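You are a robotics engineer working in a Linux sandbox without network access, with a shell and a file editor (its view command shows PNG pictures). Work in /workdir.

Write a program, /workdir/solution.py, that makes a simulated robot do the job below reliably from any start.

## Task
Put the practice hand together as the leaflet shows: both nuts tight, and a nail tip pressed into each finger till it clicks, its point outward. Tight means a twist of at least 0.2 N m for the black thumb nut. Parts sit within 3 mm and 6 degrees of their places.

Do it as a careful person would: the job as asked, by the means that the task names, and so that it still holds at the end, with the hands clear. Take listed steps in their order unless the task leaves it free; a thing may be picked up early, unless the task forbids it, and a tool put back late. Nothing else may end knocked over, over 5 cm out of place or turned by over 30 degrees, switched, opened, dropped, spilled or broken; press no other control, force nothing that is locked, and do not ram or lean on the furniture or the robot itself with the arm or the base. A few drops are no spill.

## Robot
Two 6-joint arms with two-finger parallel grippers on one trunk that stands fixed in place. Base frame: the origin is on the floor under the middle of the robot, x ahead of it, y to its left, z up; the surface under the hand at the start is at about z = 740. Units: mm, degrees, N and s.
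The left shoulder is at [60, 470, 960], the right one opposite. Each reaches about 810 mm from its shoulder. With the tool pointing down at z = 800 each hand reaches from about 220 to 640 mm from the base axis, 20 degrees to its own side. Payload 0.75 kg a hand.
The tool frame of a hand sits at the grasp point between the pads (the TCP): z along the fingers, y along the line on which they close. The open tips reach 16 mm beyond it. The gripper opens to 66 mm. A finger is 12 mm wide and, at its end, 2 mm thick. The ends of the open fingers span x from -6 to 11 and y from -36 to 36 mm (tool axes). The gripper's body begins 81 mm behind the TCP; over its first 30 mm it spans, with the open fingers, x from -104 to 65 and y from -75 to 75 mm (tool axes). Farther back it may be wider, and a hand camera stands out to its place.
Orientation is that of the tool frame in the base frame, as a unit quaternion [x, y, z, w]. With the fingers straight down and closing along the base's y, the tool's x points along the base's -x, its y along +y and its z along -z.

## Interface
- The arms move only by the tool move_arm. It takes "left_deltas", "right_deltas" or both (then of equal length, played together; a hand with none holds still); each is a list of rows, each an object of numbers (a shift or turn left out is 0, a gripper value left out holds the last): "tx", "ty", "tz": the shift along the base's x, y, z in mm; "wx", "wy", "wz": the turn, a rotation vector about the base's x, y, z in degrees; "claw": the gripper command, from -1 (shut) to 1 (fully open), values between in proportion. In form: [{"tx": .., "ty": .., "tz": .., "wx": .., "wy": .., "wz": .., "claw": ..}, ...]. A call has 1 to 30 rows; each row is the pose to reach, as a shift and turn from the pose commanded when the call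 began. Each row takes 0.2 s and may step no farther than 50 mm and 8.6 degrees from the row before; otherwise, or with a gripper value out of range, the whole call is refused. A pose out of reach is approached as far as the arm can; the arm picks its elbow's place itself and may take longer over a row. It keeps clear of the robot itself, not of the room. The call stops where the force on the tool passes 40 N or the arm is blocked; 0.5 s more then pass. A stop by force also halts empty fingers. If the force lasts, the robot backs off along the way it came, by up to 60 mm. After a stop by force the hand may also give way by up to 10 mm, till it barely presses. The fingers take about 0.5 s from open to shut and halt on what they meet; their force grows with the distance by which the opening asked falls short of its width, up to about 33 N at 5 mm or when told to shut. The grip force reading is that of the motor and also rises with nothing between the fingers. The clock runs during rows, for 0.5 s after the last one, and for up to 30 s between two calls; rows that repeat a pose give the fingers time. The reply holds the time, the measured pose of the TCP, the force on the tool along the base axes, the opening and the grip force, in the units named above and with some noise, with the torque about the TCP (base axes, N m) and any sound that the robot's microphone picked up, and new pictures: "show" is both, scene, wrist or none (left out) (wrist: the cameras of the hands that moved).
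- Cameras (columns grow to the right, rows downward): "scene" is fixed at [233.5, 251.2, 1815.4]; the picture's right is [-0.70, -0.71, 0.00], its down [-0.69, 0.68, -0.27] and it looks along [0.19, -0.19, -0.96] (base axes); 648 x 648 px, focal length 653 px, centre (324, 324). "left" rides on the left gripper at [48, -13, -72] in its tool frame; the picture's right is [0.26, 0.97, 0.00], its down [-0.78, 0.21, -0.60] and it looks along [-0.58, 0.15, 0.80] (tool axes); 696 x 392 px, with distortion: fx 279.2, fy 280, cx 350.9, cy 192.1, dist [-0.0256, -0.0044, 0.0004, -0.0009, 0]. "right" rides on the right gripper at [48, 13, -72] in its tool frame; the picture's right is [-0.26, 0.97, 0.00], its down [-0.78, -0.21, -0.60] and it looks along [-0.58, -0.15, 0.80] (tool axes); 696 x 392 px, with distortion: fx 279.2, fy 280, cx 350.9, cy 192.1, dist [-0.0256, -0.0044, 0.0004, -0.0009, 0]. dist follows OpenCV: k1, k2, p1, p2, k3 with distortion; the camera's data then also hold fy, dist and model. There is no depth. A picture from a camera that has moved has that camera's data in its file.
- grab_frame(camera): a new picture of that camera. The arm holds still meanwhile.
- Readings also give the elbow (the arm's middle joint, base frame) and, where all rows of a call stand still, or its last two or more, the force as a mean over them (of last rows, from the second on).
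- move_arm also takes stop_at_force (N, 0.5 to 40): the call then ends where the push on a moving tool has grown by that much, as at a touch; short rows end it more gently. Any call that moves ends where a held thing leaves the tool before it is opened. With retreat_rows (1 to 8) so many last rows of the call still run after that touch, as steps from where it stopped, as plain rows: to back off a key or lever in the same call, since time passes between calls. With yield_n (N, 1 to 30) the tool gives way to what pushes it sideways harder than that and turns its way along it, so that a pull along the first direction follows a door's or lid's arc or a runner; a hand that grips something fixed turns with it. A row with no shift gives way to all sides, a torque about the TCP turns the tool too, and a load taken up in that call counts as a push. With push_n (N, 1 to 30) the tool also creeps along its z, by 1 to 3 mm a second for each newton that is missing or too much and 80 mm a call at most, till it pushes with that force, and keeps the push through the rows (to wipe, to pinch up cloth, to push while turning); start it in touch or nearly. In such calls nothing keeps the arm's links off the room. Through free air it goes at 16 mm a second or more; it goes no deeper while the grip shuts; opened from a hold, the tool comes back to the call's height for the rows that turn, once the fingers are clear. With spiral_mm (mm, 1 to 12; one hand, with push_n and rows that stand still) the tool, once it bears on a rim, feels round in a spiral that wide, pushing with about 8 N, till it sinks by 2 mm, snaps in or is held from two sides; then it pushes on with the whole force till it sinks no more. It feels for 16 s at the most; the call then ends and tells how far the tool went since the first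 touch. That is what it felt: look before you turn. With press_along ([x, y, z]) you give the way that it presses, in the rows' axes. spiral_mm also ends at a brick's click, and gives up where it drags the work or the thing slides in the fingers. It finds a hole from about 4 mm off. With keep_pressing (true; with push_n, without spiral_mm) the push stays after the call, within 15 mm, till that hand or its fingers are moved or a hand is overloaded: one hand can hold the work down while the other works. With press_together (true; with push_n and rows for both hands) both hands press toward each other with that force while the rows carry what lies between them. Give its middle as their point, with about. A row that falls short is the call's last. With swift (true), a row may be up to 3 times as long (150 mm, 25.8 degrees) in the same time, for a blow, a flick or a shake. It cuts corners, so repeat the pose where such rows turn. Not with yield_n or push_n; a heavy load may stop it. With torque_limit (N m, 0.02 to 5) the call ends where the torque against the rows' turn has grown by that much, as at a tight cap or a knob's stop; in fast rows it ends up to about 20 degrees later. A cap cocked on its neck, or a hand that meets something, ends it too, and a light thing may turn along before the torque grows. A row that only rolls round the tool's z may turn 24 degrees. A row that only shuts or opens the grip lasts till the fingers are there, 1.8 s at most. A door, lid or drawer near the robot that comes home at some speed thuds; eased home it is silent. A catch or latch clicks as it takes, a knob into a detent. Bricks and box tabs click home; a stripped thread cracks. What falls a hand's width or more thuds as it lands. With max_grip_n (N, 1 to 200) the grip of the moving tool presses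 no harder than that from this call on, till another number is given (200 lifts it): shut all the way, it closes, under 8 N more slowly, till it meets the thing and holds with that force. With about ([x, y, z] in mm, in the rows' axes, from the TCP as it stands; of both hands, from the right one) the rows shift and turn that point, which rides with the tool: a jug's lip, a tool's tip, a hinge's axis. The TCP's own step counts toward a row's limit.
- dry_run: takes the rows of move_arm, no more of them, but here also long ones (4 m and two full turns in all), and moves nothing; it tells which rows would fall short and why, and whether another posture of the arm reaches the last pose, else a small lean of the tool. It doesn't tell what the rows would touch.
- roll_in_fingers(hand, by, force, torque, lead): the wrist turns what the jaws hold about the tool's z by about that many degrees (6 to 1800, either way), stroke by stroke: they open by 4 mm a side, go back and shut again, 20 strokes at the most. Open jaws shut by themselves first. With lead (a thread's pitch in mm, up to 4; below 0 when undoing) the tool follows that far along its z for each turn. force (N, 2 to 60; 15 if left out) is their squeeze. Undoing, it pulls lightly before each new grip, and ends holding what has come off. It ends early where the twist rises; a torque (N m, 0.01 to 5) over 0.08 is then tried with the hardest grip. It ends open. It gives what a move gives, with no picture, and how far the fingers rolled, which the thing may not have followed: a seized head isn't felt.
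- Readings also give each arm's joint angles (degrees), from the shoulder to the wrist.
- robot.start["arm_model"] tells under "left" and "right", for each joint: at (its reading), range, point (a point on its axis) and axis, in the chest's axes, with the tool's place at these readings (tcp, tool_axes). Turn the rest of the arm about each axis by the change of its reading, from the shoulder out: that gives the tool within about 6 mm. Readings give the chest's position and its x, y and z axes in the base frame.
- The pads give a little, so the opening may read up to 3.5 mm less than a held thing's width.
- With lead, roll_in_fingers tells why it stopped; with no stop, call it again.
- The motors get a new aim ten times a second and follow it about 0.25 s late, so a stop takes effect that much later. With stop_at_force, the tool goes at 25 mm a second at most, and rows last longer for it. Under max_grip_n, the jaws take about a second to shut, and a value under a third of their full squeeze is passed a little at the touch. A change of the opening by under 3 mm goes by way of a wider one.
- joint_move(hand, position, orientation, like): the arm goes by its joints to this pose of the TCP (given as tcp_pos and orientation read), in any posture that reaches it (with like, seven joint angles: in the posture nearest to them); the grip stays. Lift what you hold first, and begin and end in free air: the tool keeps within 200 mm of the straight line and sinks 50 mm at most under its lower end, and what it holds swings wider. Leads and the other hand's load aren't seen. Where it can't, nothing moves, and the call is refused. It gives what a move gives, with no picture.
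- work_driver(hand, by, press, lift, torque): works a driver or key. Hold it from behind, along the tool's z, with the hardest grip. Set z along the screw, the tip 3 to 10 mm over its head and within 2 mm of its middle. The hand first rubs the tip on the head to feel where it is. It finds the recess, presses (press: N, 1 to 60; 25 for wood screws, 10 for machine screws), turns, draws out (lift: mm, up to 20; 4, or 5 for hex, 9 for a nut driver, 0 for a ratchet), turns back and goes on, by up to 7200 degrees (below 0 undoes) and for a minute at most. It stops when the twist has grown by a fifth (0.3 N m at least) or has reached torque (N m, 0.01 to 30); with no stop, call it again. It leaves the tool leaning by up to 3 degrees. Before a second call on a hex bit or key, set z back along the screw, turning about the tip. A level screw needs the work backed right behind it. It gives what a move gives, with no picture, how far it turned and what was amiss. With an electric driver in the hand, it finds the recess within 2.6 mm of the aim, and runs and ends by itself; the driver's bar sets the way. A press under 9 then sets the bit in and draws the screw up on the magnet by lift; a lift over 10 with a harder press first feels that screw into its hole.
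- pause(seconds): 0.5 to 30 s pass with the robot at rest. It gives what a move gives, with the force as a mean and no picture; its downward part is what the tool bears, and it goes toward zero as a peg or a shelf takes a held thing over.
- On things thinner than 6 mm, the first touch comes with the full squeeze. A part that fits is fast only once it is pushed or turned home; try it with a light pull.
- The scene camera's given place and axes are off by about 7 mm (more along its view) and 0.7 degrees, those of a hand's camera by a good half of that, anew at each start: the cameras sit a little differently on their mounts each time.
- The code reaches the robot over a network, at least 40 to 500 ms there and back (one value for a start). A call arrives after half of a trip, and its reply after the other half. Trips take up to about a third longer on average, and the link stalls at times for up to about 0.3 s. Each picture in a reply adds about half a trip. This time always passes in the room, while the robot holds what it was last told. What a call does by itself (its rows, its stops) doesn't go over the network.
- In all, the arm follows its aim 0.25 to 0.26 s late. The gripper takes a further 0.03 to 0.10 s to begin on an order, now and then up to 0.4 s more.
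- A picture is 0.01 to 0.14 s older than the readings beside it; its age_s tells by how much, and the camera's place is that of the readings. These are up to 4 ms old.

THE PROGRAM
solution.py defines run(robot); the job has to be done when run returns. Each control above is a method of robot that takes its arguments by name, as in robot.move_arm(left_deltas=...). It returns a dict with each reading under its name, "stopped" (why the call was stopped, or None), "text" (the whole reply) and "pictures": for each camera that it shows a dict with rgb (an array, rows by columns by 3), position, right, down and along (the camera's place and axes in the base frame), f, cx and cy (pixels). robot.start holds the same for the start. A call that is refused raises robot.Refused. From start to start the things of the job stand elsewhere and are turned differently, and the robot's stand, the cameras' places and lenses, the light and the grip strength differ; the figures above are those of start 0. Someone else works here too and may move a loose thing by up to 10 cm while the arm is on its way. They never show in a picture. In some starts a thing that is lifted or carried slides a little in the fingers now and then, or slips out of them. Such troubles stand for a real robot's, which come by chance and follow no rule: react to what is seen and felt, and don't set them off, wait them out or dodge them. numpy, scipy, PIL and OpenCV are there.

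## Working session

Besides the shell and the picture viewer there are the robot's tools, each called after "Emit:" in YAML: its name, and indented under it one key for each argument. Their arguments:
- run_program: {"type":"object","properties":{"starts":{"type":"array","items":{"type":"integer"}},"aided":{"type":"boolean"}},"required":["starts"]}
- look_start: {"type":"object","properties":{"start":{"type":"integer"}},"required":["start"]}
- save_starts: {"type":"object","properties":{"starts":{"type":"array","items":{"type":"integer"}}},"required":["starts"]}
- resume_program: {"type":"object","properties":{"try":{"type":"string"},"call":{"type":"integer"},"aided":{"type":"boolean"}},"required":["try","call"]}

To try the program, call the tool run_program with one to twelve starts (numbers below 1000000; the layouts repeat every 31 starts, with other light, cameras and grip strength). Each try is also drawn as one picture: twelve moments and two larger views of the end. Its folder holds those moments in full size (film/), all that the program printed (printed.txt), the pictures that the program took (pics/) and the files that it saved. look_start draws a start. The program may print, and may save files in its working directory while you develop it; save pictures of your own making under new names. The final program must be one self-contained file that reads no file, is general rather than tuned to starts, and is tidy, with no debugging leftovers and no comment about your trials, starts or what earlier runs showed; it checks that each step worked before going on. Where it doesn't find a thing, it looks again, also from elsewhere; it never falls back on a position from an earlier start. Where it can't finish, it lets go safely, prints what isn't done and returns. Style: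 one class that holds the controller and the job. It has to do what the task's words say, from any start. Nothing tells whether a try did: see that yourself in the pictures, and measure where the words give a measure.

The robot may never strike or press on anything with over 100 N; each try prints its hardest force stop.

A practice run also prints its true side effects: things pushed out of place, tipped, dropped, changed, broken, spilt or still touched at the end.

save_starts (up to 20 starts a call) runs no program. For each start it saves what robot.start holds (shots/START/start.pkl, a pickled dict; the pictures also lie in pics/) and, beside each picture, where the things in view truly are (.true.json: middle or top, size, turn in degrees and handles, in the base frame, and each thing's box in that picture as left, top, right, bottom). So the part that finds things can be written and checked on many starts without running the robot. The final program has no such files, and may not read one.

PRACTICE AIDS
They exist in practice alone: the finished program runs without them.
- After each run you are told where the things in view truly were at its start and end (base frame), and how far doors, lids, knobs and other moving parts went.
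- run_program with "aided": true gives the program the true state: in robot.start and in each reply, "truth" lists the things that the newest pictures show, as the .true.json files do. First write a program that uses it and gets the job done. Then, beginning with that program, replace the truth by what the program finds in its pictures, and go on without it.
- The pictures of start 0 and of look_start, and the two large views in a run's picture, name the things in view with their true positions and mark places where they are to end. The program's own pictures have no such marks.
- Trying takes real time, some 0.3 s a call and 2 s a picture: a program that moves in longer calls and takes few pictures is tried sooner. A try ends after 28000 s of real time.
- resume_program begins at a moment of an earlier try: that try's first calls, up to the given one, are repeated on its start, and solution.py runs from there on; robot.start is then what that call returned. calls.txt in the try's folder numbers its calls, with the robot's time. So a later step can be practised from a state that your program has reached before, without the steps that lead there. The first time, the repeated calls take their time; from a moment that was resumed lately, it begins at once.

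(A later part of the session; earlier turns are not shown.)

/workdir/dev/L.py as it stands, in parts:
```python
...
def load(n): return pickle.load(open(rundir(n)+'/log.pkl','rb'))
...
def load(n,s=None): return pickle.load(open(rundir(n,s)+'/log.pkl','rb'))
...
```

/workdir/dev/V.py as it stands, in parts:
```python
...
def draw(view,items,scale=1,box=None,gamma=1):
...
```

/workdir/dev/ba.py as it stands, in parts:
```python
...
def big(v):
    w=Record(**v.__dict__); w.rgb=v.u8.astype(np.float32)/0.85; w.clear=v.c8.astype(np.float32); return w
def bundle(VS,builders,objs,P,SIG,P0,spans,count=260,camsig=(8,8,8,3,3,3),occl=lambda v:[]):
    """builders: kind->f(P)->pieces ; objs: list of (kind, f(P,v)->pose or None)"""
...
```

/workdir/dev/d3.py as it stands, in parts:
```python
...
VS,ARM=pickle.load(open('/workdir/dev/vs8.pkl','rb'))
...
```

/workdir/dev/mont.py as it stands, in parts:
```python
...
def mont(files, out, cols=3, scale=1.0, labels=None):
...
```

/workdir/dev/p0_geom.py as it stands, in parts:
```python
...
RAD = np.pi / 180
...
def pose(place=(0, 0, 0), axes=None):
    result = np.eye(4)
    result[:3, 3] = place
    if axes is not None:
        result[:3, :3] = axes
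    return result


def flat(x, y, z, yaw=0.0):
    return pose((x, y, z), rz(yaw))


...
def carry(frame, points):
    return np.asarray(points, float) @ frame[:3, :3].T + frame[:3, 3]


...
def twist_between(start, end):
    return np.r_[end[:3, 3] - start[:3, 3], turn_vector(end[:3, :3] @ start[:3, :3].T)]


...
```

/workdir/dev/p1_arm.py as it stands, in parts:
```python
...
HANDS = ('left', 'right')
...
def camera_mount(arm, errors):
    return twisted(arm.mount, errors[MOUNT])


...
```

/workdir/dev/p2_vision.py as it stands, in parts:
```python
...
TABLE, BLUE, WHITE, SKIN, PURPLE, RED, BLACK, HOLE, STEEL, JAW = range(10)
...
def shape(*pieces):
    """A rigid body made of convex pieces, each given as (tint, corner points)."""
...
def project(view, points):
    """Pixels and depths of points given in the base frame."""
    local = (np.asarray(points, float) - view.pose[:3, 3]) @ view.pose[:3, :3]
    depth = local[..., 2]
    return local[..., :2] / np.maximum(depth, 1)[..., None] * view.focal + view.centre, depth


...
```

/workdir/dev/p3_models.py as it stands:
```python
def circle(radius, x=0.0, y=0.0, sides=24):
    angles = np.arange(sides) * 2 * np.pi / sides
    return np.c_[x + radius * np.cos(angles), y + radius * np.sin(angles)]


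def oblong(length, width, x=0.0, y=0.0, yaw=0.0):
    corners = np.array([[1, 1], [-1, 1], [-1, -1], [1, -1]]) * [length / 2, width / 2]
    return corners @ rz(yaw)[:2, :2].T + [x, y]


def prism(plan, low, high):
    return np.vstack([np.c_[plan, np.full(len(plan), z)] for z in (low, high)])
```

View /workdir/v/b.png

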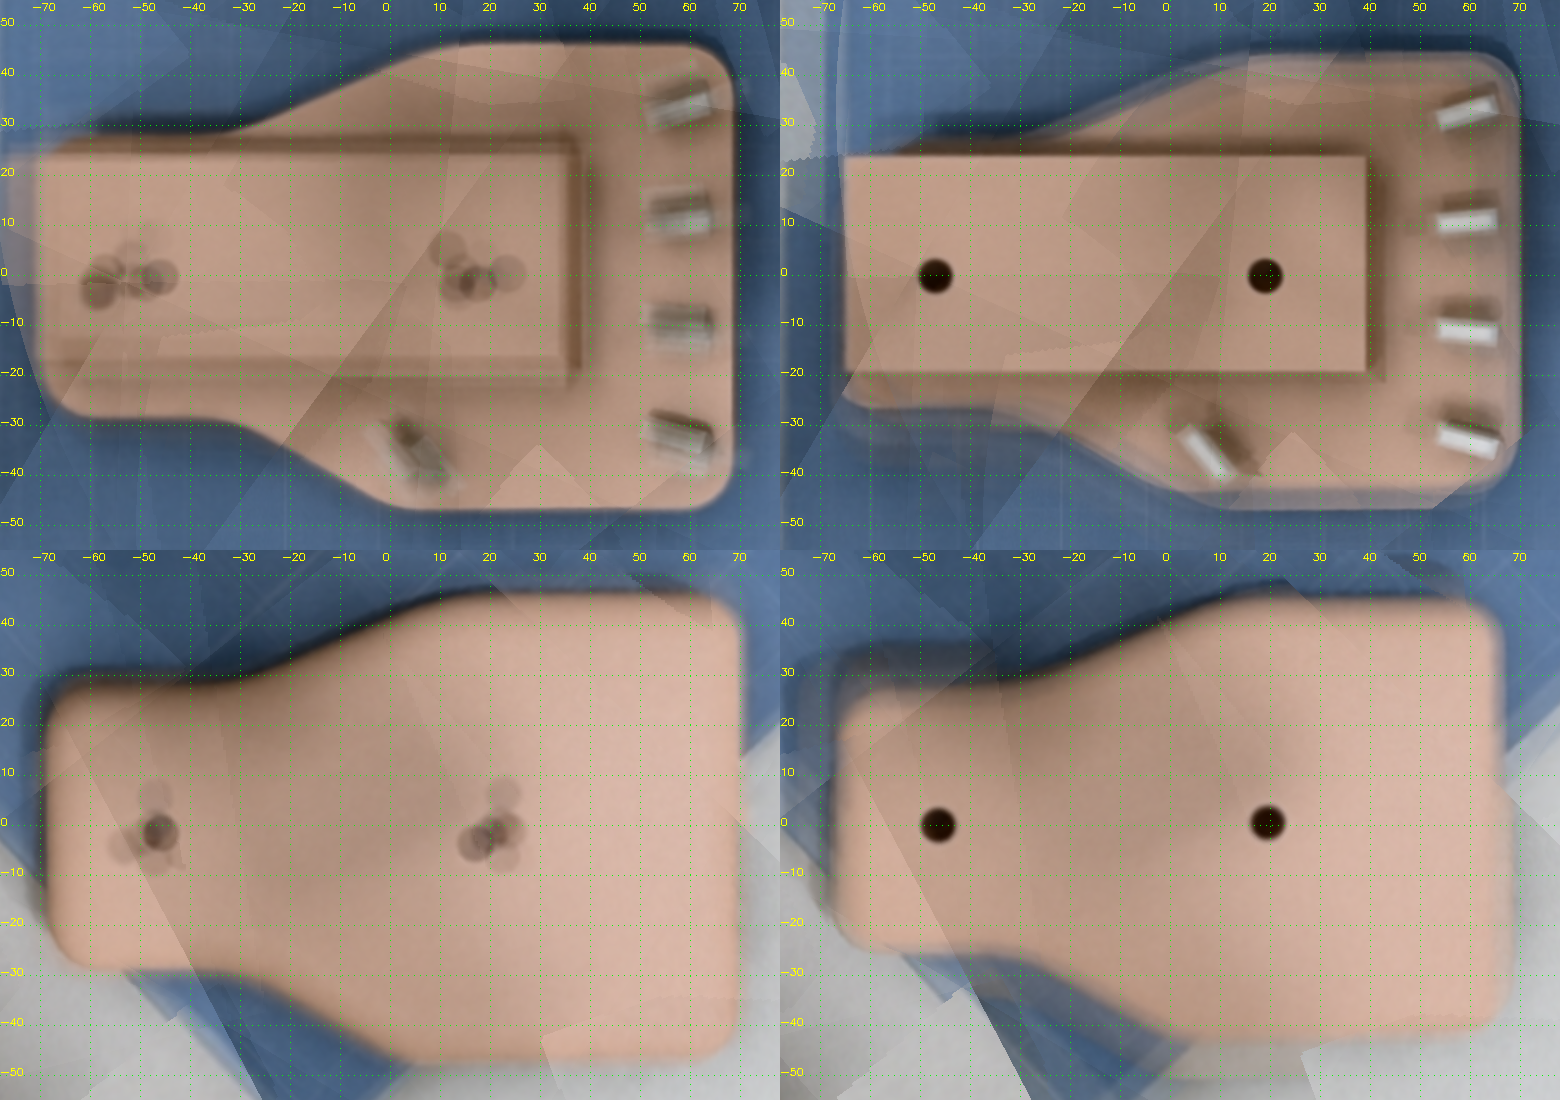

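View /workdir/v/a.png

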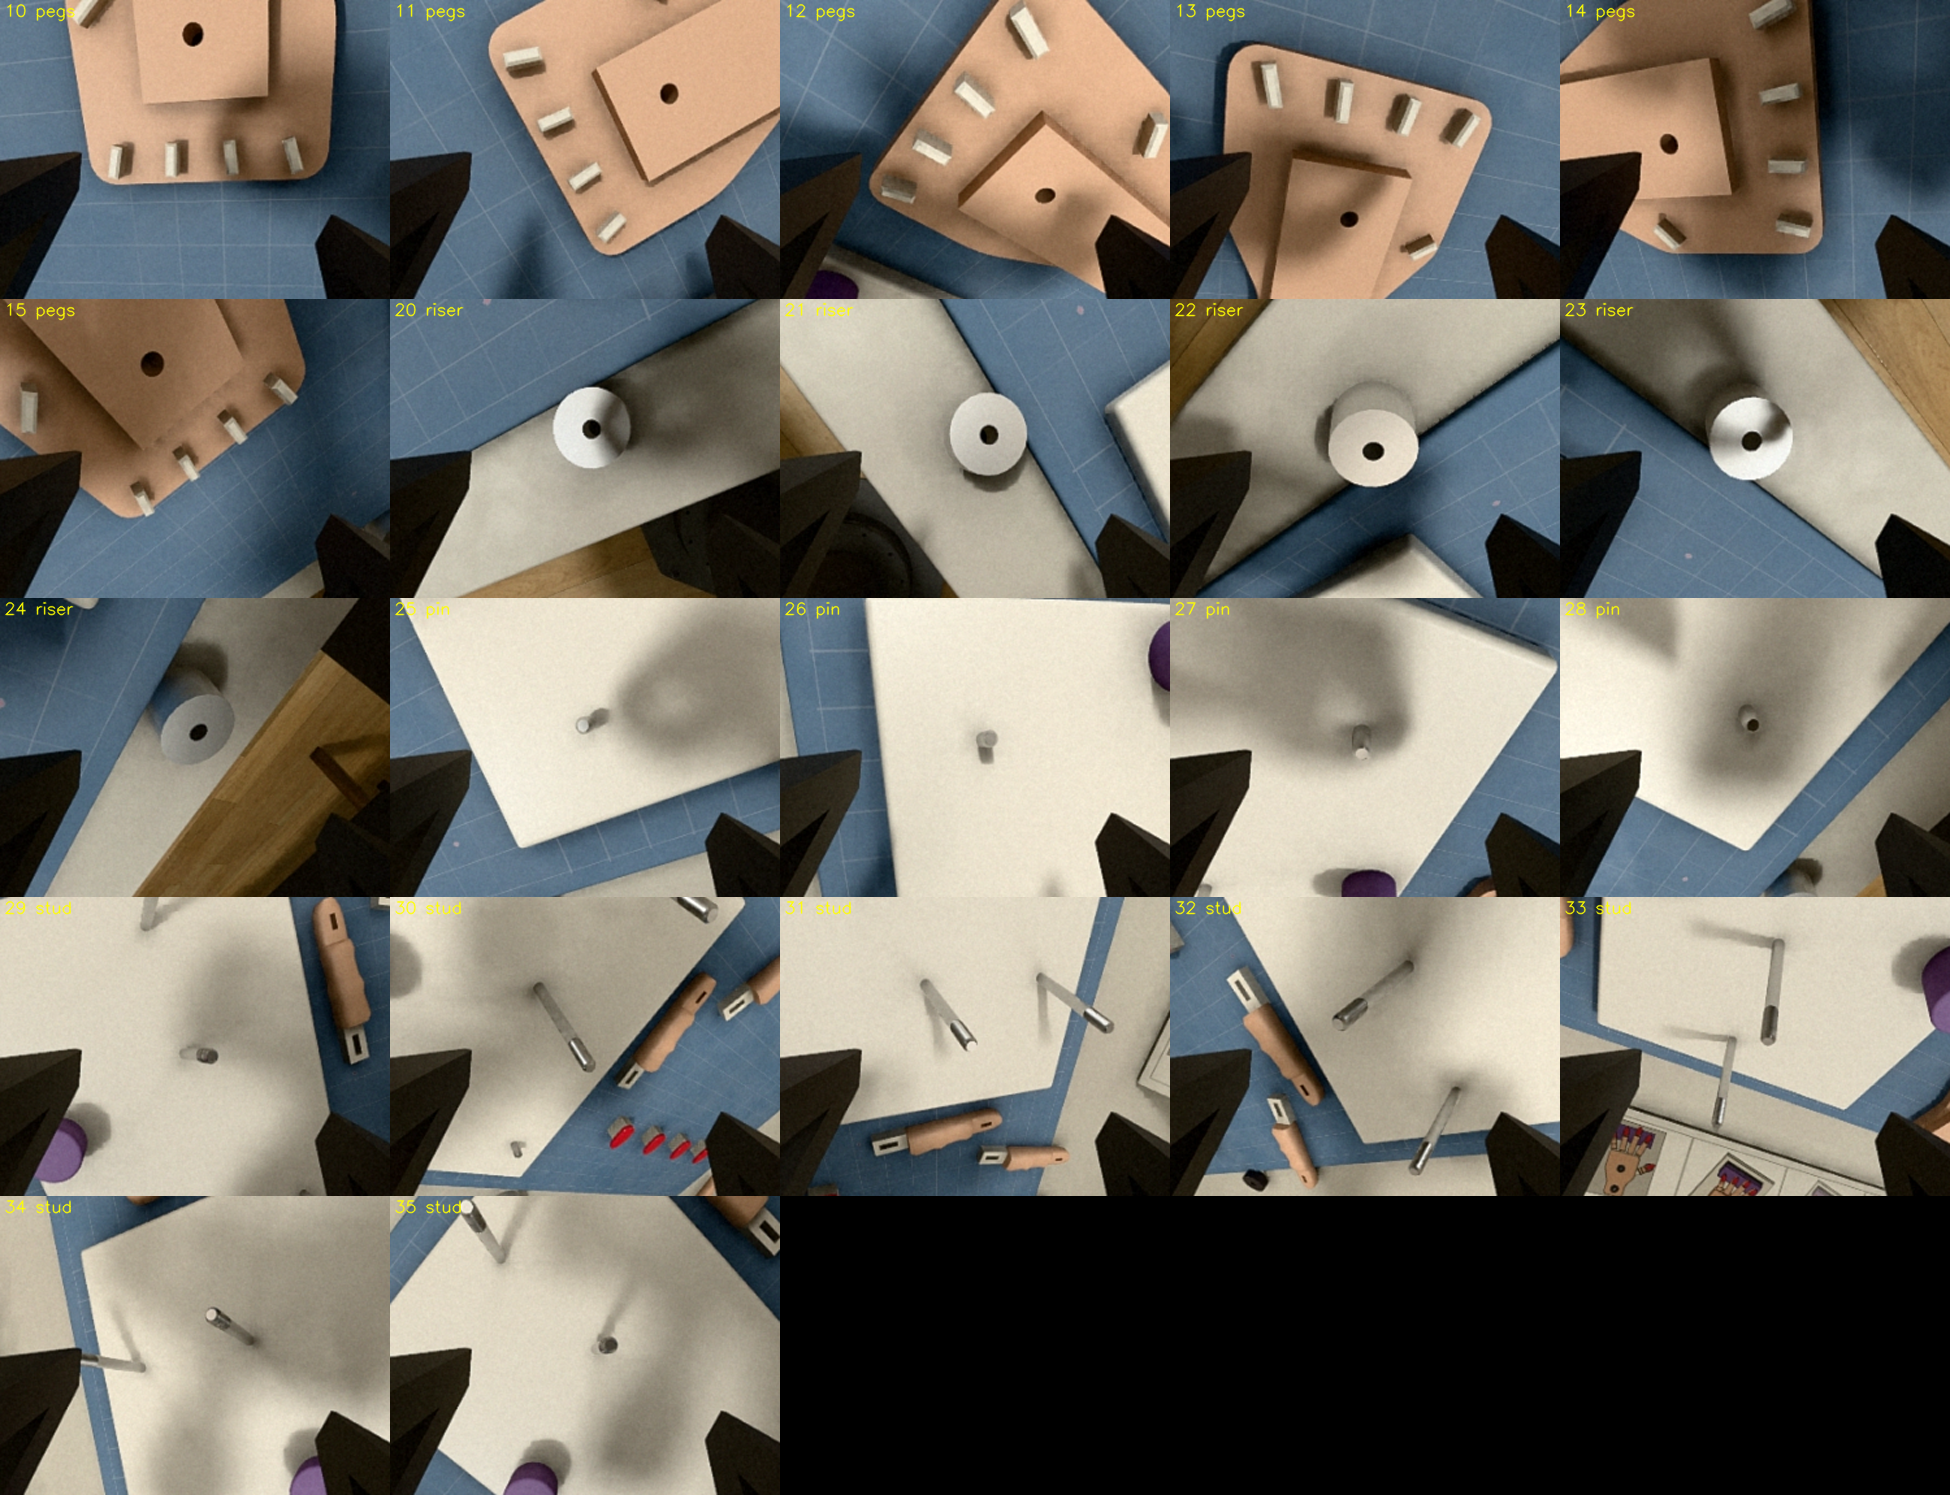

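```bash
cd /workdir; cat > dev/d6.py <<'E'
from d3 import *
VS=[v for v in VS if v.tag!='jaw']
def arc(x,y,r,a0,a1,n=4):
    a=np.linspace(a0,a1,n)*RAD; return np.c_[x+r*np.cos(a),y+r*np.sin(a)]
def section(x,w,lo,hi,n):
    a=np.arange(16)*np.pi/8+np.pi/16; c,s=np.cos(a),np.sin(a)
    y=np.sign(c)*abs(c)**(2/n); z=np.sign(s)*abs(s)**(2/n)
    return np.c_[np.full(16,x),y/y.max()*w/2,(lo+hi)/2+z/z.max()*(hi-lo)/2]
def finger(k):
    def f(p):
        g=lambda n:getattr(p,k+'_'+n); L=dict(lo=106,me=94,sh=80,th=82)[k]; r=-L/2
        tip=g('tip'); x1=tip-p.bedl
        return [(WHITE,prism(oblong(g('x0')+1-r,p.tw,(g('x0')+1+r)/2),0,p.tz)),(HOLE,prism(oblong(p.sl,p.sw,r+p.sx),p.tz-1,p.tz+.02)),
          (SKIN,np.vstack([section(g('x0'),g('w0'),0,g('h0'),p.n),section(x1,g('w1'),0,g('h1'),p.n)])),
          (SKIN,np.vstack([section(x1,g('w2'),0,p.bz,p.n2),section(tip-9,g('w2')*p.k1,p.l1,p.bz,p.n2),section(tip-3,g('w2')*p.k2,p.l2,p.bz-p.u2,p.n2),section(tip,g('w2')*p.k3,p.l3,p.bz-p.u3,p.n2)])),
          (HOLE,prism(oblong(p.kl,p.kw,g('kx')),p.bz-1,p.bz+.02))]
    return f
def nail(p):
    pl=np.array([[p.nx0,p.nw0],[-12,p.nw1],[-9,p.nw2],[-2,p.nw3],[4,p.nw4],[9,p.nw5],[13,p.nw6],[p.nx7,0.7]]); pl=np.vstack([pl,pl*[1,-1]])
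    lev=lambda s,t,z:np.c_[pl*[s,t],np.full(len(pl),z)]
    return [(RED,np.vstack([lev(p.ns0,p.nt0,p.nz0),lev(1,1,p.nz1),lev(p.ns2,p.nt2,p.nz2),lev(.7,.3,16)]))]
def plates(p,levels):
    out=[]
    for part in (0,1):
        pts=[]
        for z,i in levels:
            if part==0: pl=np.vstack([arc(-p.pb+p.pr0,p.pw-p.pr0,p.pr0-i,90,180),arc(-p.pb+p.pr0,-p.pw+p.pr0,p.pr0-i,180,270),[[-20,p.pw-i],[-20,i-p.pw]]])
            else: pl=np.vstack([arc(p.pf-p.pr1,p.pW-p.pr1,p.pr1-i,0,90),arc(p.pf-p.pr1,-p.pW+p.pr1,p.pr1-i,-90,0),[[p.pa,p.pw-i],[p.pc,i-p.pw],[p.pd-6,p.pW-2.6-i],[p.pd+6,p.pW-i],[p.pe-5,i+3-p.pW],[p.pe+5,i-p.pW]]])
            pts.append(np.c_[pl,np.full(len(pl),z)])
        out.append((SKIN,np.vstack(pts)))
    return out
def palm(p):
    return plates(p,[(0,p.pi0),(p.pz1,0),(p.pz2,0.001)])+[(SKIN,prism(oblong(p.ql,p.qw,p.qx,p.qy),5,p.qz))]+[(HOLE,prism(circle(p.hr,x,0,12),p.qz-1,p.qz+.02)) for x in(-47,19)]+\
      [(WHITE,prism(oblong(p.gl,p.gw,getattr(p,f'g{i}x'),getattr(p,f'g{i}y'),getattr(p,f'g{i}a')),p.pz2,p.gz)) for i in range(5)]
def dome(p): return plates(p,[(0,p.di0),(p.dz1,p.di1),(11,p.di2),(p.dz,p.di3)])+[(HOLE,prism(circle(p.hr2,x,0,12),p.dz-1,p.dz+.02)) for x in(-47,19)]
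def rest(p):
    lev=lambda pl,z:np.c_[pl,np.full(len(pl),z)]
    return [(WHITE,np.vstack([prism(oblong(p.rl,p.rw),p.rb,12-p.rb),prism(oblong(p.rl-2*p.rb,p.rw-2*p.rb),0,12)])),(PURPLE,prism(circle(p.por,p.pox,p.poy),12,p.poh))]+\
     [(STEEL,prism(circle(p.sr,x,p.sy,12),p.sz0,p.sz)) for x in(p.s0,p.s1)]+[(STEEL,prism(circle(p.sr0,x,p.sy,12),12,p.sz0)) for x in(p.s0,p.s1)]+[(STEEL,prism(circle(p.ir,p.ix,y,12),12,p.iz)) for y in(p.i0,p.i1)]
P=dict(bedl=23.5,tw=13,tz=9,sl=12.6,sw=4.4,sx=10.3,n=2.8,n2=3,bz=12,k1=.9,l1=.5,k2=.65,l2=2,u2=1,k3=.25,l3=4,u3=4,kl=8.5,kw=3.7,
 nx0=-14.3,nw0=1.5,nw1=5,nw2=6.8,nw3=7,nw4=6.6,nw5=5,nw6=2.6,nx7=14.7,ns0=.97,nt0=.95,nz0=12,nz1=13,ns2=.92,nt2=.75,nz2=15,
 pb=69,pr0=10,pw=28,pf=69,pr1=10,pW=46,pa=-31,pc=-29,pd=11,pe=1,pi0=2,pz1=4,pz2=10,ql=104,qw=44,qx=-13,qy=2,qz=18,hr=3.4,gl=12,gw=3.6,gz=18,
 g0x=7.8,g0y=-36,g0a=-50,g1x=59.3,g1y=-33,g1a=-15,g2x=59.3,g2y=-11,g2a=-4,g3x=59.3,g3y=11,g3a=5,g4x=59.3,g4y=33,g4a=16,
 di0=0.01,dz1=5,di1=0.1,di2=2,di3=6,dz=14,hr2=3.4,rl=242,rw=180,rb=1.2,por=13.5,pox=-2.3,poy=-70.1,poh=38.3,sr=3,sy=10,sz0=62,sz=76,s0=-93,s1=-27,sr0=2.5,ir=2.5,ix=83,iz=24,i0=-40,i1=60,
 ur=13,uh=13,uo=3,vr=14,vh=18,vo=3.4,bl=136,bw=48,bh=28,bb=1.5,el=17,ew=11,ez=12,ex=-3,ml=298,mw=778)
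for k,(L,w,t) in dict(lo=(106,20,22.5),me=(94,19,22.5),sh=(80,17,22.5),th=(82,23,35)).items():
    P.update({k+'_'+a:b for a,b in dict(x0=t-L/2,tip=L/2,w0=w,w1=w*.9,w2=w*.88,h0=18,h1=16,kx=L/2-12).items()})
SIG={k:1.5 for k in P}; SIG.update({k:.1 for k in('k1','k2','k3','ns0','nt0','ns2','nt2')},n=.5,n2=.5,sz0=0,iz=3,bl=.3,bw=.3,bh=.3,rl=.2,rw=.2)
O=[('mat',lambda p,v:flat(458,20,740))]
def obj(kind,name,x,y,z,a,sa=1):
    for k,val,s in zip('xya',(x,y,a),(.5,.5,sa)): P[f'o_{name}{k}']=val; SIG[f'o_{name}{k}']=s
    O.append((kind,lambda p,v:flat(getattr(p,f'o_{name}x'),getattr(p,f'o_{name}y'),z,getattr(p,f'o_{name}a'))))
obj('lo','lo',333,-429,740,26);obj('me','m1',578,-139,746,-16);obj('me','m2',498,-90,746,3);obj('sh','sh',583,-422,740,117);obj('th','th',553,-327,746,-155)
obj('palm','pa',517,205,746,180);obj('dome','do',547,370,746,137);obj('rest','re',461,25,746,180);obj('nut','nu',561,-264,746,0,0);obj('riser','ri',294,133,740,0,0);obj('bol','bo',320,371,746,64)
for i in range(5): O.append(('nail',lambda p,v,i=i:flat(408,-130-50*i,746,180)));O.append(('hold',lambda p,v,i=i:flat(408,-130-50*i,746,180)))
Bd=dict(mat=lambda p:[(BLUE,prism(oblong(p.ml,p.mw),0,6))],nail=nail,palm=palm,dome=dome,rest=rest,**{k:finger(k) for k in('lo','me','sh','th')},
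 hold=lambda p:[(STEEL,prism(oblong(p.el,p.ew,p.ex),0,p.ez))],
 nut=lambda p:[(BLACK,prism(circle(p.ur),0,p.uh)),(HOLE,prism(circle(p.uo,sides=12),p.uh-1,p.uh+.02))],riser=lambda p:[(WHITE,prism(circle(p.vr),0,p.vh)),(HOLE,prism(circle(p.vo,sides=12),p.vh-1,p.vh+.02))],
 bol=lambda p:[(PURPLE,np.vstack([prism(oblong(p.bl,p.bw),p.bb,p.bh-p.bb),prism(oblong(p.bl-2*p.bb,p.bw-2*p.bb),0,p.bh)]))])
forms=bundle(VS,Bd,O,P,SIG,dict(P),(5,3.5,2.5,2,2),camsig=(.4,.4,.4,.1,.1,.1))
pickle.dump((VS,P,[(k,forms[k],f(Record(**P),None)) for k,f in O]),open('/workdir/dev/ba8.pkl','wb'))
E
time python3 dev/d6.py
```

```text
5 dome:0.21/0.99 mat:0.21/0.96 bol:0.31/0.89 palm:0.26/0.89 rest:0.20/0.96 riser:0.23/0.93 me:0.34/0.87 lo:0.37/0.91 nut:0.42/0.80 nail:0.23/0.99 hold:0.24/0.93 sh:0.32/0.88 th:0.31/0.94
3.5 dome:0.20/0.99 mat:0.20/0.97 bol:0.28/0.89 palm:0.23/0.90 rest:0.18/0.96 riser:0.22/0.93 me:0.31/0.89 lo:0.34/0.93 nut:0.40/0.81 nail:0.19/0.99 hold:0.25/0.93 sh:0.30/0.91 th:0.29/0.96
2.5 dome:0.18/0.99 mat:0.18/0.96 bol:0.27/0.89 palm:0.20/0.90 rest:0.17/0.96 riser:0.22/0.94 me:0.30/0.90 lo:0.32/0.93 nut:0.39/0.81 nail:0.18/0.99 hold:0.25/0.94 sh:0.29/0.91 th:0.28/0.96
2 dome:0.18/0.99 mat:0.17/0.96 bol:0.26/0.90 palm:0.18/0.90 rest:0.16/0.96 riser:0.21/0.93 me:0.28/0.90 lo:0.31/0.93 nut:0.38/0.81 nail:0.18/0.99 hold:0.26/0.94 sh:0.26/0.91 th:0.27/0.96
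2 dome:0.18/0.99 mat:0.17/0.96 bol:0.26/0.90 palm:0.18/0.90 rest:0.16/0.96 riser:0.22/0.94 me:0.28/0.90 lo:0.31/0.93 nut:0.37/0.82 nail:0.18/0.99 hold:0.26/0.93 sh:0.27/0.91 th:0.26/0.96
bedl=24.0, tw=13.2, tz=8.1, sl=12.4, sw=4.3, sx=10.1, n=3.2, n2=3.4, bz=11.2, k1=1.0, l1=0.1, k2=0.8, l2=0.4, u2=0.1, k3=0.4, l3=0.8, u3=0.1, kl=8.2, kw=3.0, nx0=-14.2, nw0=1.2, nw1=5.6, nw2=6.9, nw3=7.0, nw4=6.7, nw5=5.3, nw6=2.7, nx7=14.6, ns0=1.0, nt0=1.0, nz0=12.1, nz1=14.3, ns2=1.0, nt2=1.0, nz2=14.8, pb=69.2, pr0=10.2, pw=28.3, pf=68.7, pr1=10.0, pW=46.3, pa=-31.4, pc=-30.7, pd=11.1, pe=0.4, pi0=2.4, pz1=1.9, pz2=9.9, ql=104.3, qw=43.2, qx=-13.1, qy=2.6, qz=18.2, hr=3.4, gl=11.9, gw=4.0, gz=16.7, g0x=7.0, g0y=-36.0, g0a=-49.7, g1x=59.1, g1y=-33.0, g1a=-15.1, g2x=59.0, g2y=-11.0, g2a=-4.6, g3x=59.0, g3y=11.0, g3a=5.2, g4x=59.0, g4y=33.1, g4a=16.6, di0=0.4, dz1=7.5, di1=0.2, di2=1.7, di3=6.7, dz=14.0, hr2=3.3, rl=241.6, rw=179.5, rb=1.7, por=13.9, pox=-2.0, poy=-70.1, poh=38.8, sr=2.9, sy=10.0, sz=74.7, s0=-92.9, s1=-26.9, sr0=2.9, ir=2.9, ix=82.2, iz=23.1, i0=-40.0, i1=60.0, ur=12.8, uh=13.1, uo=3.3, vr=14.0, vh=18.1, vo=3.3, bl=135.3, bw=47.9, bh=28.2, bb=1.4, el=18.7, ew=10.2, ez=14.8, ex=-3.3, ml=298.1, mw=778.7, lo_x0=-28.7, lo_tip=52.7, lo_w0=19.0, lo_w1=17.6, lo_w2=17.6, lo_h0=17.7, lo_h1=14.1, lo_kx=40.2, me_x0=-23.2, me_tip=46.5, me_w0=18.4, me_w1=17.1, me_w2=17.0, me_h0=17.8, me_h1=13.8, me_kx=34.0, sh_x0=-15.5, sh_tip=40.5, sh_w0=16.1, sh_w1=15.1, sh_w2=15.0, sh_h0=17.9, sh_h1=14.0, sh_kx=28.0, th_x0=-4.9, th_tip=41.6, th_w0=21.9, th_w1=20.5, th_w2=20.4, th_h0=17.8, th_h1=13.8, th_kx=29.0, o_lox=333.5, o_loy=-428.8, o_loa=26.5, o_m1x=578.1, o_m1y=-139.6, o_m1a=-16.4, o_m2x=497.8, o_m2y=-90.0, o_m2a=3.2, o_shx=583.2, o_shy=-422.1, o_sha=116.5, o_thx=553.1, o_thy=-326.9, o_tha=-155.0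, o_pax=517.2, o_pay=205.2, o_paa=180.0, o_dox=546.5, o_doy=370.2, o_doa=137.3, o_rex=461.1, o_rey=25.0, o_rea=180.0, o_nux=560.8, o_nuy=-264.0, o_rix=293.8, o_riy=132.8, o_box=320.5, o_boy=371.0, o_boa=64.1
real	0m27.413s
user	0m26.654s
sys	0m0.523s
```

```bash
cd /workdir; sed -i 's/p.bz-1,p.bz+.02))\]/p.bz-1,p.bz+p.kz))]/; s/kl=8.5,kw=3.7,/kl=8.5,kw=3.4,kz=0.02,/; s/sz0=0,iz=3/sz0=0,kz=0,bz=0,iz=3/' dev/d6.py; python3 dev/d6.py | tail -1 | tr ',' '\n' | grep -E 'kx|kl|kw|tip|u2|u3|n2' | tr '\n' ' '; cat > dev/d7.py <<'E'
from ba import *
VS,P,O=pickle.load(open('/workdir/dev/ba8.pkl','rb'))
ims=[]
for i,k,pt in [(41,'lo',(40,0,12)),(42,'lo',(40,0,12)),(46,'lo',(40,0,12)),(63,'me',(34,0,12)),(68,'me',(34,0,12)),(69,'me',(34,0,12)),(55,'th',(29,0,12)),(56,'th',(29,0,12)),(57,'th',(29,0,12)),(65,'me',(-37,0,8)),(67,'me',(-37,0,8)),(58,'th',(-31,0,8)),(11,'palm',(59,-33,15)),(12,'palm',(59,-11,15)),(13,'palm',(59,33,15)),(31,'rest',(-27,10,72)),(32,'rest',(-27,10,72)),(25,'rest',(82,-40,20))]:
    v=big([v for v in VS if v.i==i][0]); o=[o for o in O if o[0]==k][0]
    c=project(v,carry(o[2],pt))[0]
    ims.append(draw(v,[(o[1],o[2])],6,(c[0]-25,c[1]-25,50,50),0.7))
mont(ims,'/workdir/v/a.png',6)
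E
python3 dev/d7.py
```

```text
 n2=2.8  u2=0.4  u3=0.7  kl=7.9  kw=2.7  lo_tip=52.6  lo_kx=40.2  me_tip=46.5  me_kx=33.9  sh_tip=40.5  sh_kx=28.2  th_tip=41.5  th_kx=29.0 
```

View /workdir/v/a.png

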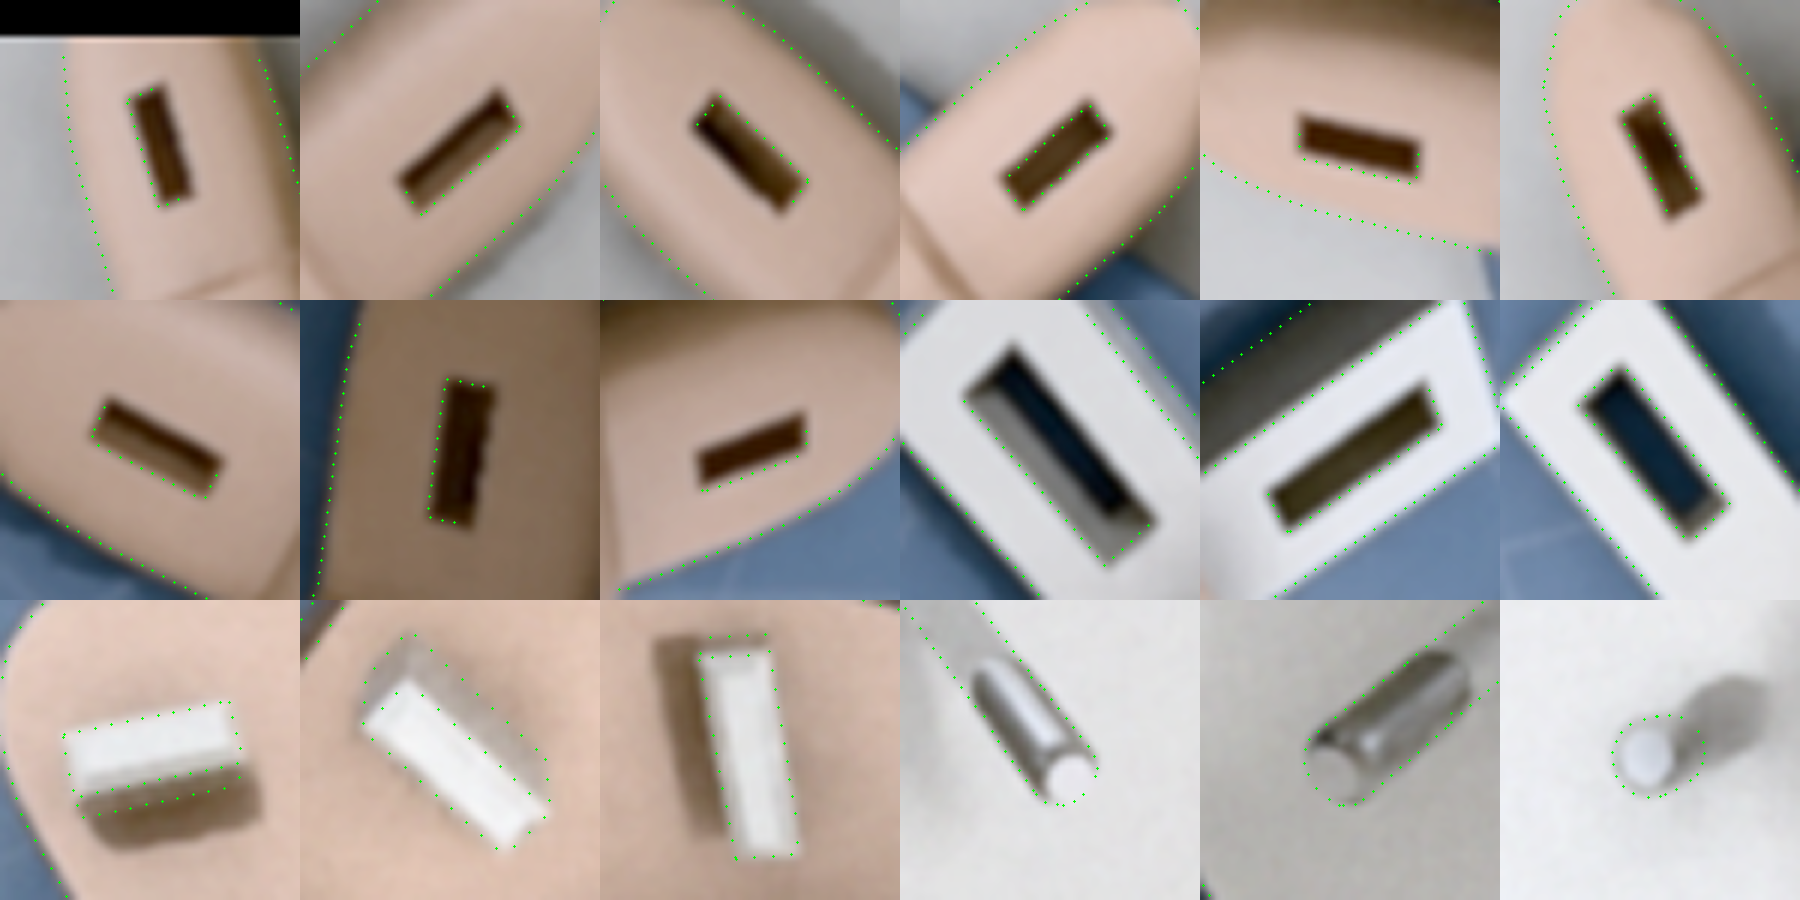

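```bash
cd /workdir
cat > dev/d8.py <<'E'
from d3 import *
ims=[draw(big(v),[],1,None,0.45) for v in VS if v.tag=='jaw' and v.h=='right']+[draw(big(v),[],1,None,0.45) for v in VS if v.tag=='jaw' and v.h=='left'][2:3]
mont(ims,'/workdir/v/a.png',2,1.35)
for h in HANDS: print(ARM[h].mount, camera_mount(ARM[h],ARM[h].errors)[:3,3])
E
python3 dev/d8.py
```

```text
[[  0.26  -0.78  -0.58  47.44]
 [  0.97   0.21   0.15 -13.83]
 [  0.    -0.6    0.8  -72.72]
 [  0.     0.     0.     1.  ]] [ 46.96 -16.17 -67.48]
[[ -0.26  -0.77  -0.58  48.46]
 [  0.97  -0.21  -0.15  13.02]
 [ -0.    -0.6    0.8  -72.4 ]
 [  0.     0.     0.     1.  ]] [ 50.85  13.62 -72.43]
```

View /workdir/v/a.png

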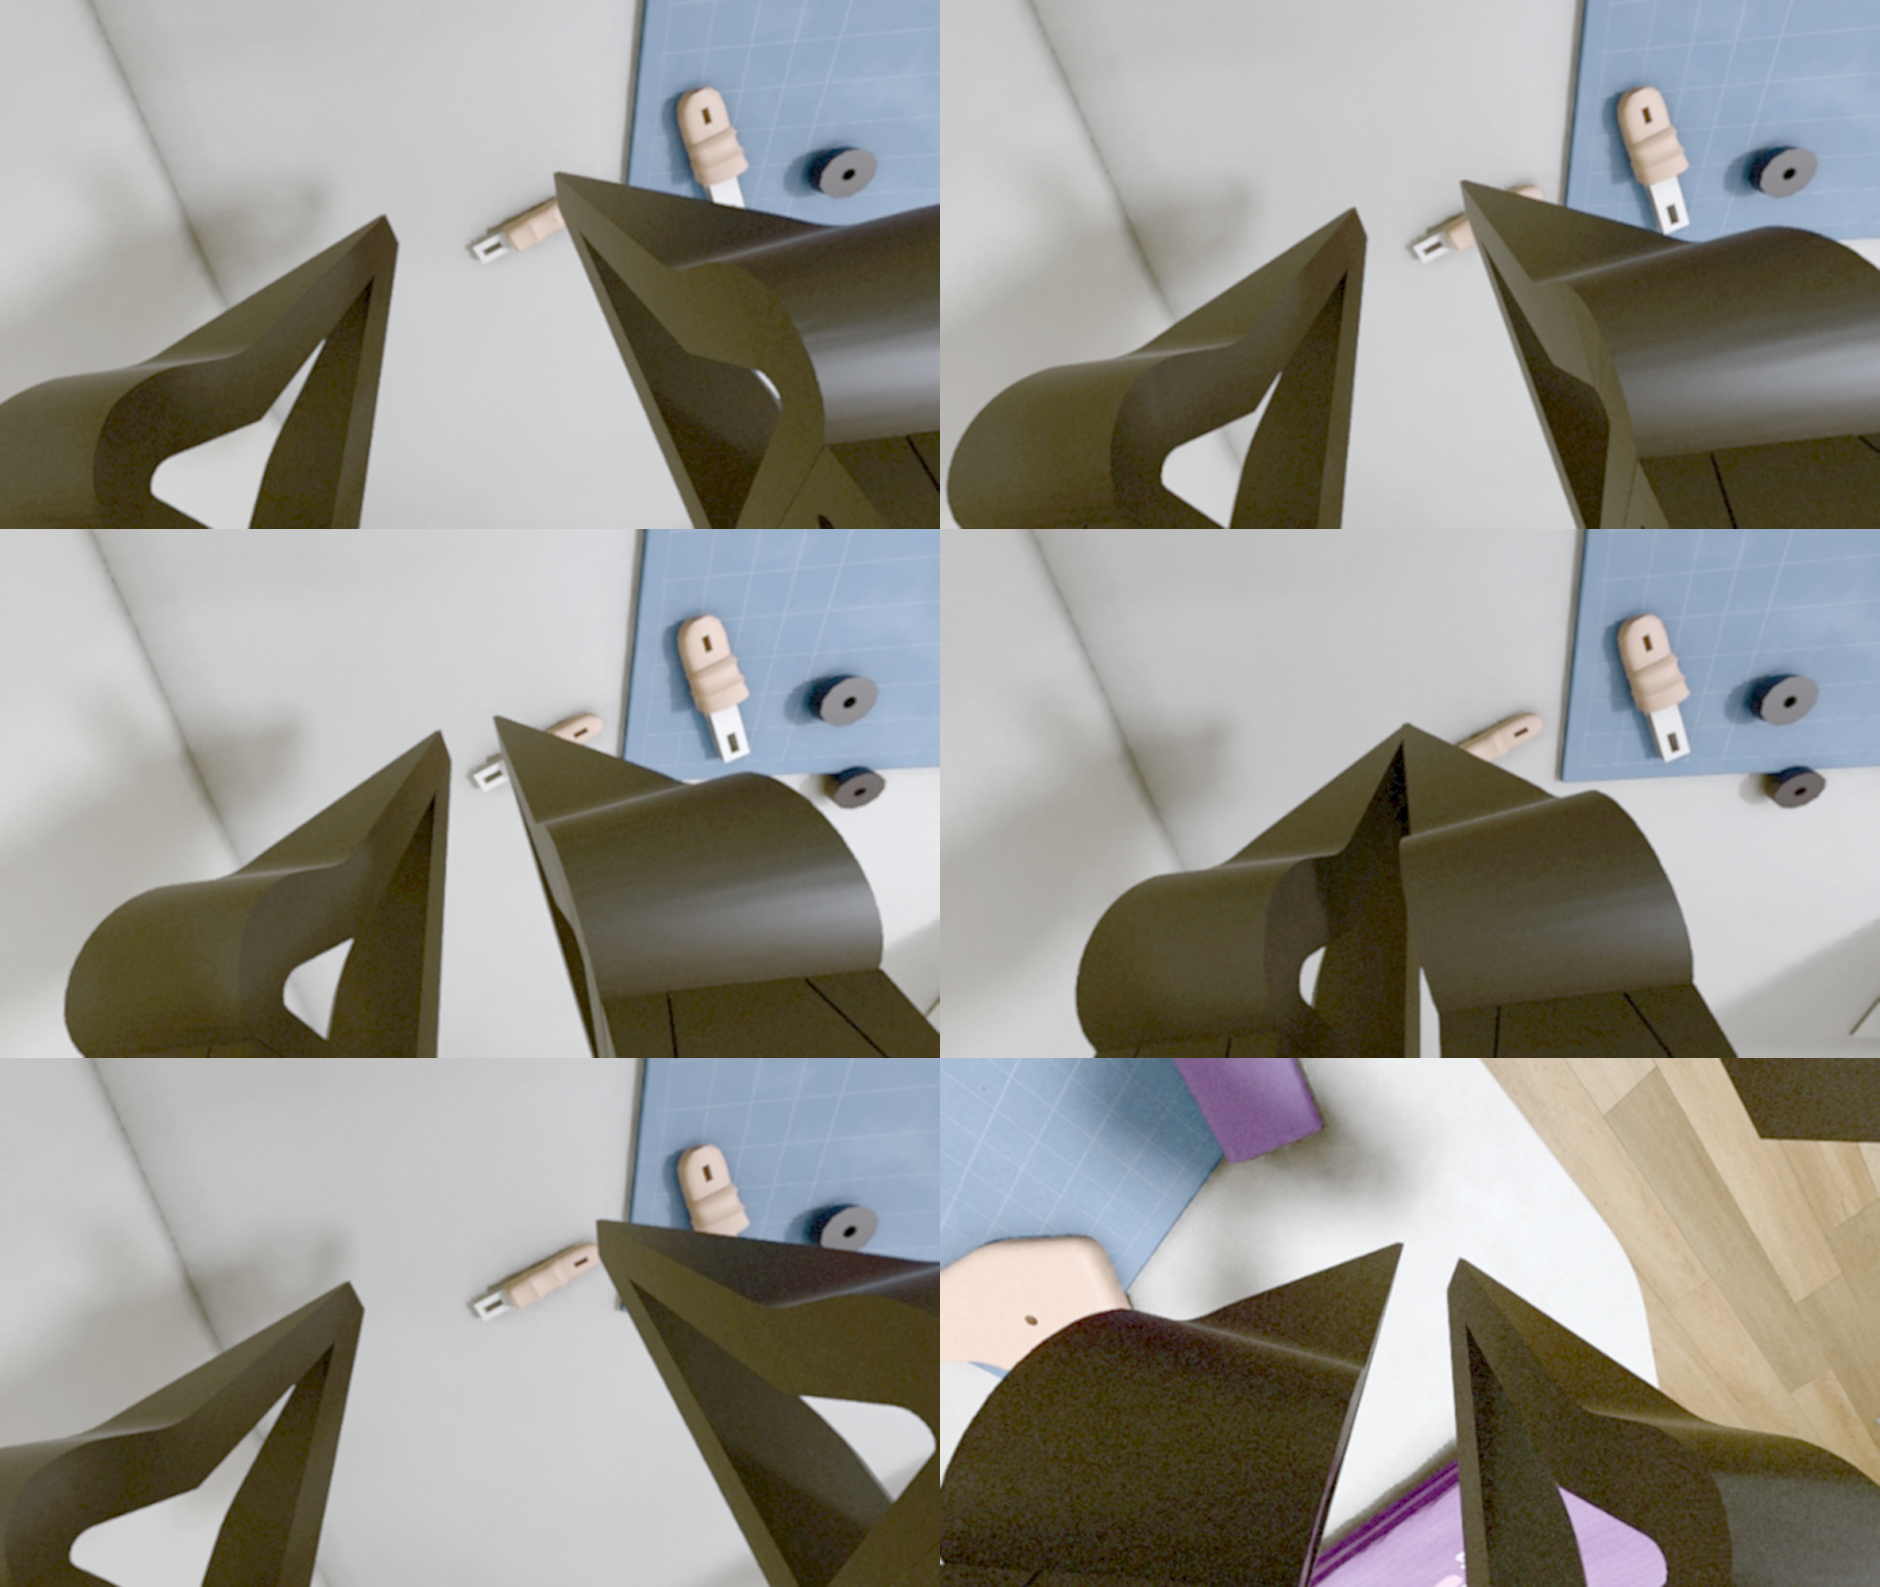

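```bash
cd /workdir; cat > dev/d9.py <<'E'
from d3 import *
VS=[v for v in VS if v.tag=='jaw']
def blade(p):
    return np.array([[p.xa,p.y0,p.zt],[p.xb,p.y0,p.zt],[p.xa,p.t,p.zt],[p.xb,p.t,p.zt],[p.xc,p.yi,-50],[p.xc,p.yo,-50],[p.xd,p.yi,-50],[p.xd,p.yo,-50]])
P=dict(xa=-5,xb=5,y0=0,t=2,zt=16,xc=-16,xd=20,yi=1,yo=19); SIG=dict(xa=2,xb=2,y0=1,t=1,zt=.5,xc=5,xd=5,yi=2,yo=4)
Bd=dict(a=lambda p:[(JAW,blade(p))],b=lambda p:[(JAW,blade(p)*[1,-1,1])])
O=[('a',lambda p,v:pose([0,v.width/2,0])),('b',lambda p,v:pose([0,-v.width/2,0]))]
LUMP=np.array([[x,y,z] for x,z,yo in [(17,-41,17),(25,-46,18.5),(29.5,-52,21),(30,-60,23),(24,-70,25),(0,-80,25),(-10,-60,23)] for y in(1.5,yo)])
la,lb=shape((JAW,LUMP)),shape((JAW,LUMP*[1,-1,1]))
occ=lambda v:[(la,pose([0,v.width/2,0])),(lb,pose([0,-v.width/2,0]))]
for v in VS:
    v.pose=v.prior=camera_mount(ARM[v.h],ARM[v.h].errors); v.c8[290:]=0; v.c8[:,:int(300-v.width*1.8)-60]=0; v.c8[:,int(400+v.width*1.8)+60:]=0
forms=bundle(VS,Bd,O,P,SIG,dict(P),(20,12,8,5,3,2),camsig=(.3,.5,.5,.05,.05,.4),occl=occ)
for v in VS: print(v.h,v.width,twist_between(v.prior,v.pose),v.hit)
ims=[]
for v in VS[5:]+VS[2:3]:
    w=big(v); im=draw(w,[(forms[k],f(None,v)) for k,f in O],1,None,0.45)
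    for f,T in occ(v): cv2.polylines(im,[cv2.convexHull(project(w,carry(T,f.points))[0].astype(np.int32))],True,(0,0,255))
    ims.append(im)
mont(ims,'/workdir/v/a.png',2,1.2)
E
python3 dev/d9.py
```

```text
20 a:1.53/0.45 b:1.63/0.43
12 a:0.54/0.69 b:0.62/0.68
8 a:0.36/0.75 b:0.48/0.71
5 a:0.28/0.78 b:0.35/0.76
3 a:0.23/0.80 b:0.26/0.78
2 a:0.19/0.81 b:0.22/0.78
xa=-2.0, xb=7.6, y0=0.0, t=2.3, zt=16.0, xc=-24.8, xd=24.5, yi=6.3, yo=21.7
left 44.9 [ 0.15  0.35 -0.12 -0.01 -0.01 -0.68] 0.8851063829787233
left 28.0 [ 0.3   0.57 -0.17 -0.02 -0.   -0.48] 0.8187134502923976
left 14.0 [ 0.2   1.12  0.21  0.    0.01 -0.08] 0.7553191489361702
left 0.0 [ 0.65 -0.46  0.9  -0.01  0.03 -0.31] 0.3825503355704698
left 65.9 [ 0.25  0.43 -0.09 -0.01  0.   -0.52] 0.9957627118644068
right 44.9 [-0.45  0.06  0.05 -0.01 -0.02  0.24] 0.856353591160221
right 28.0 [-0.32 -0.11 -0.25  0.   -0.    0.03] 0.7897727272727273
right 14.0 [-0.36 -0.21 -0.42  0.01  0.   -0.08] 0.7595628415300546
right 0.0 [-0.04  0.19 -0.02  0.    0.01 -0.18] 0.48484848484848486
right 65.9 [-0.49  0.4  -0.19 -0.01 -0.02  0.47] 0.9951690821256038
```

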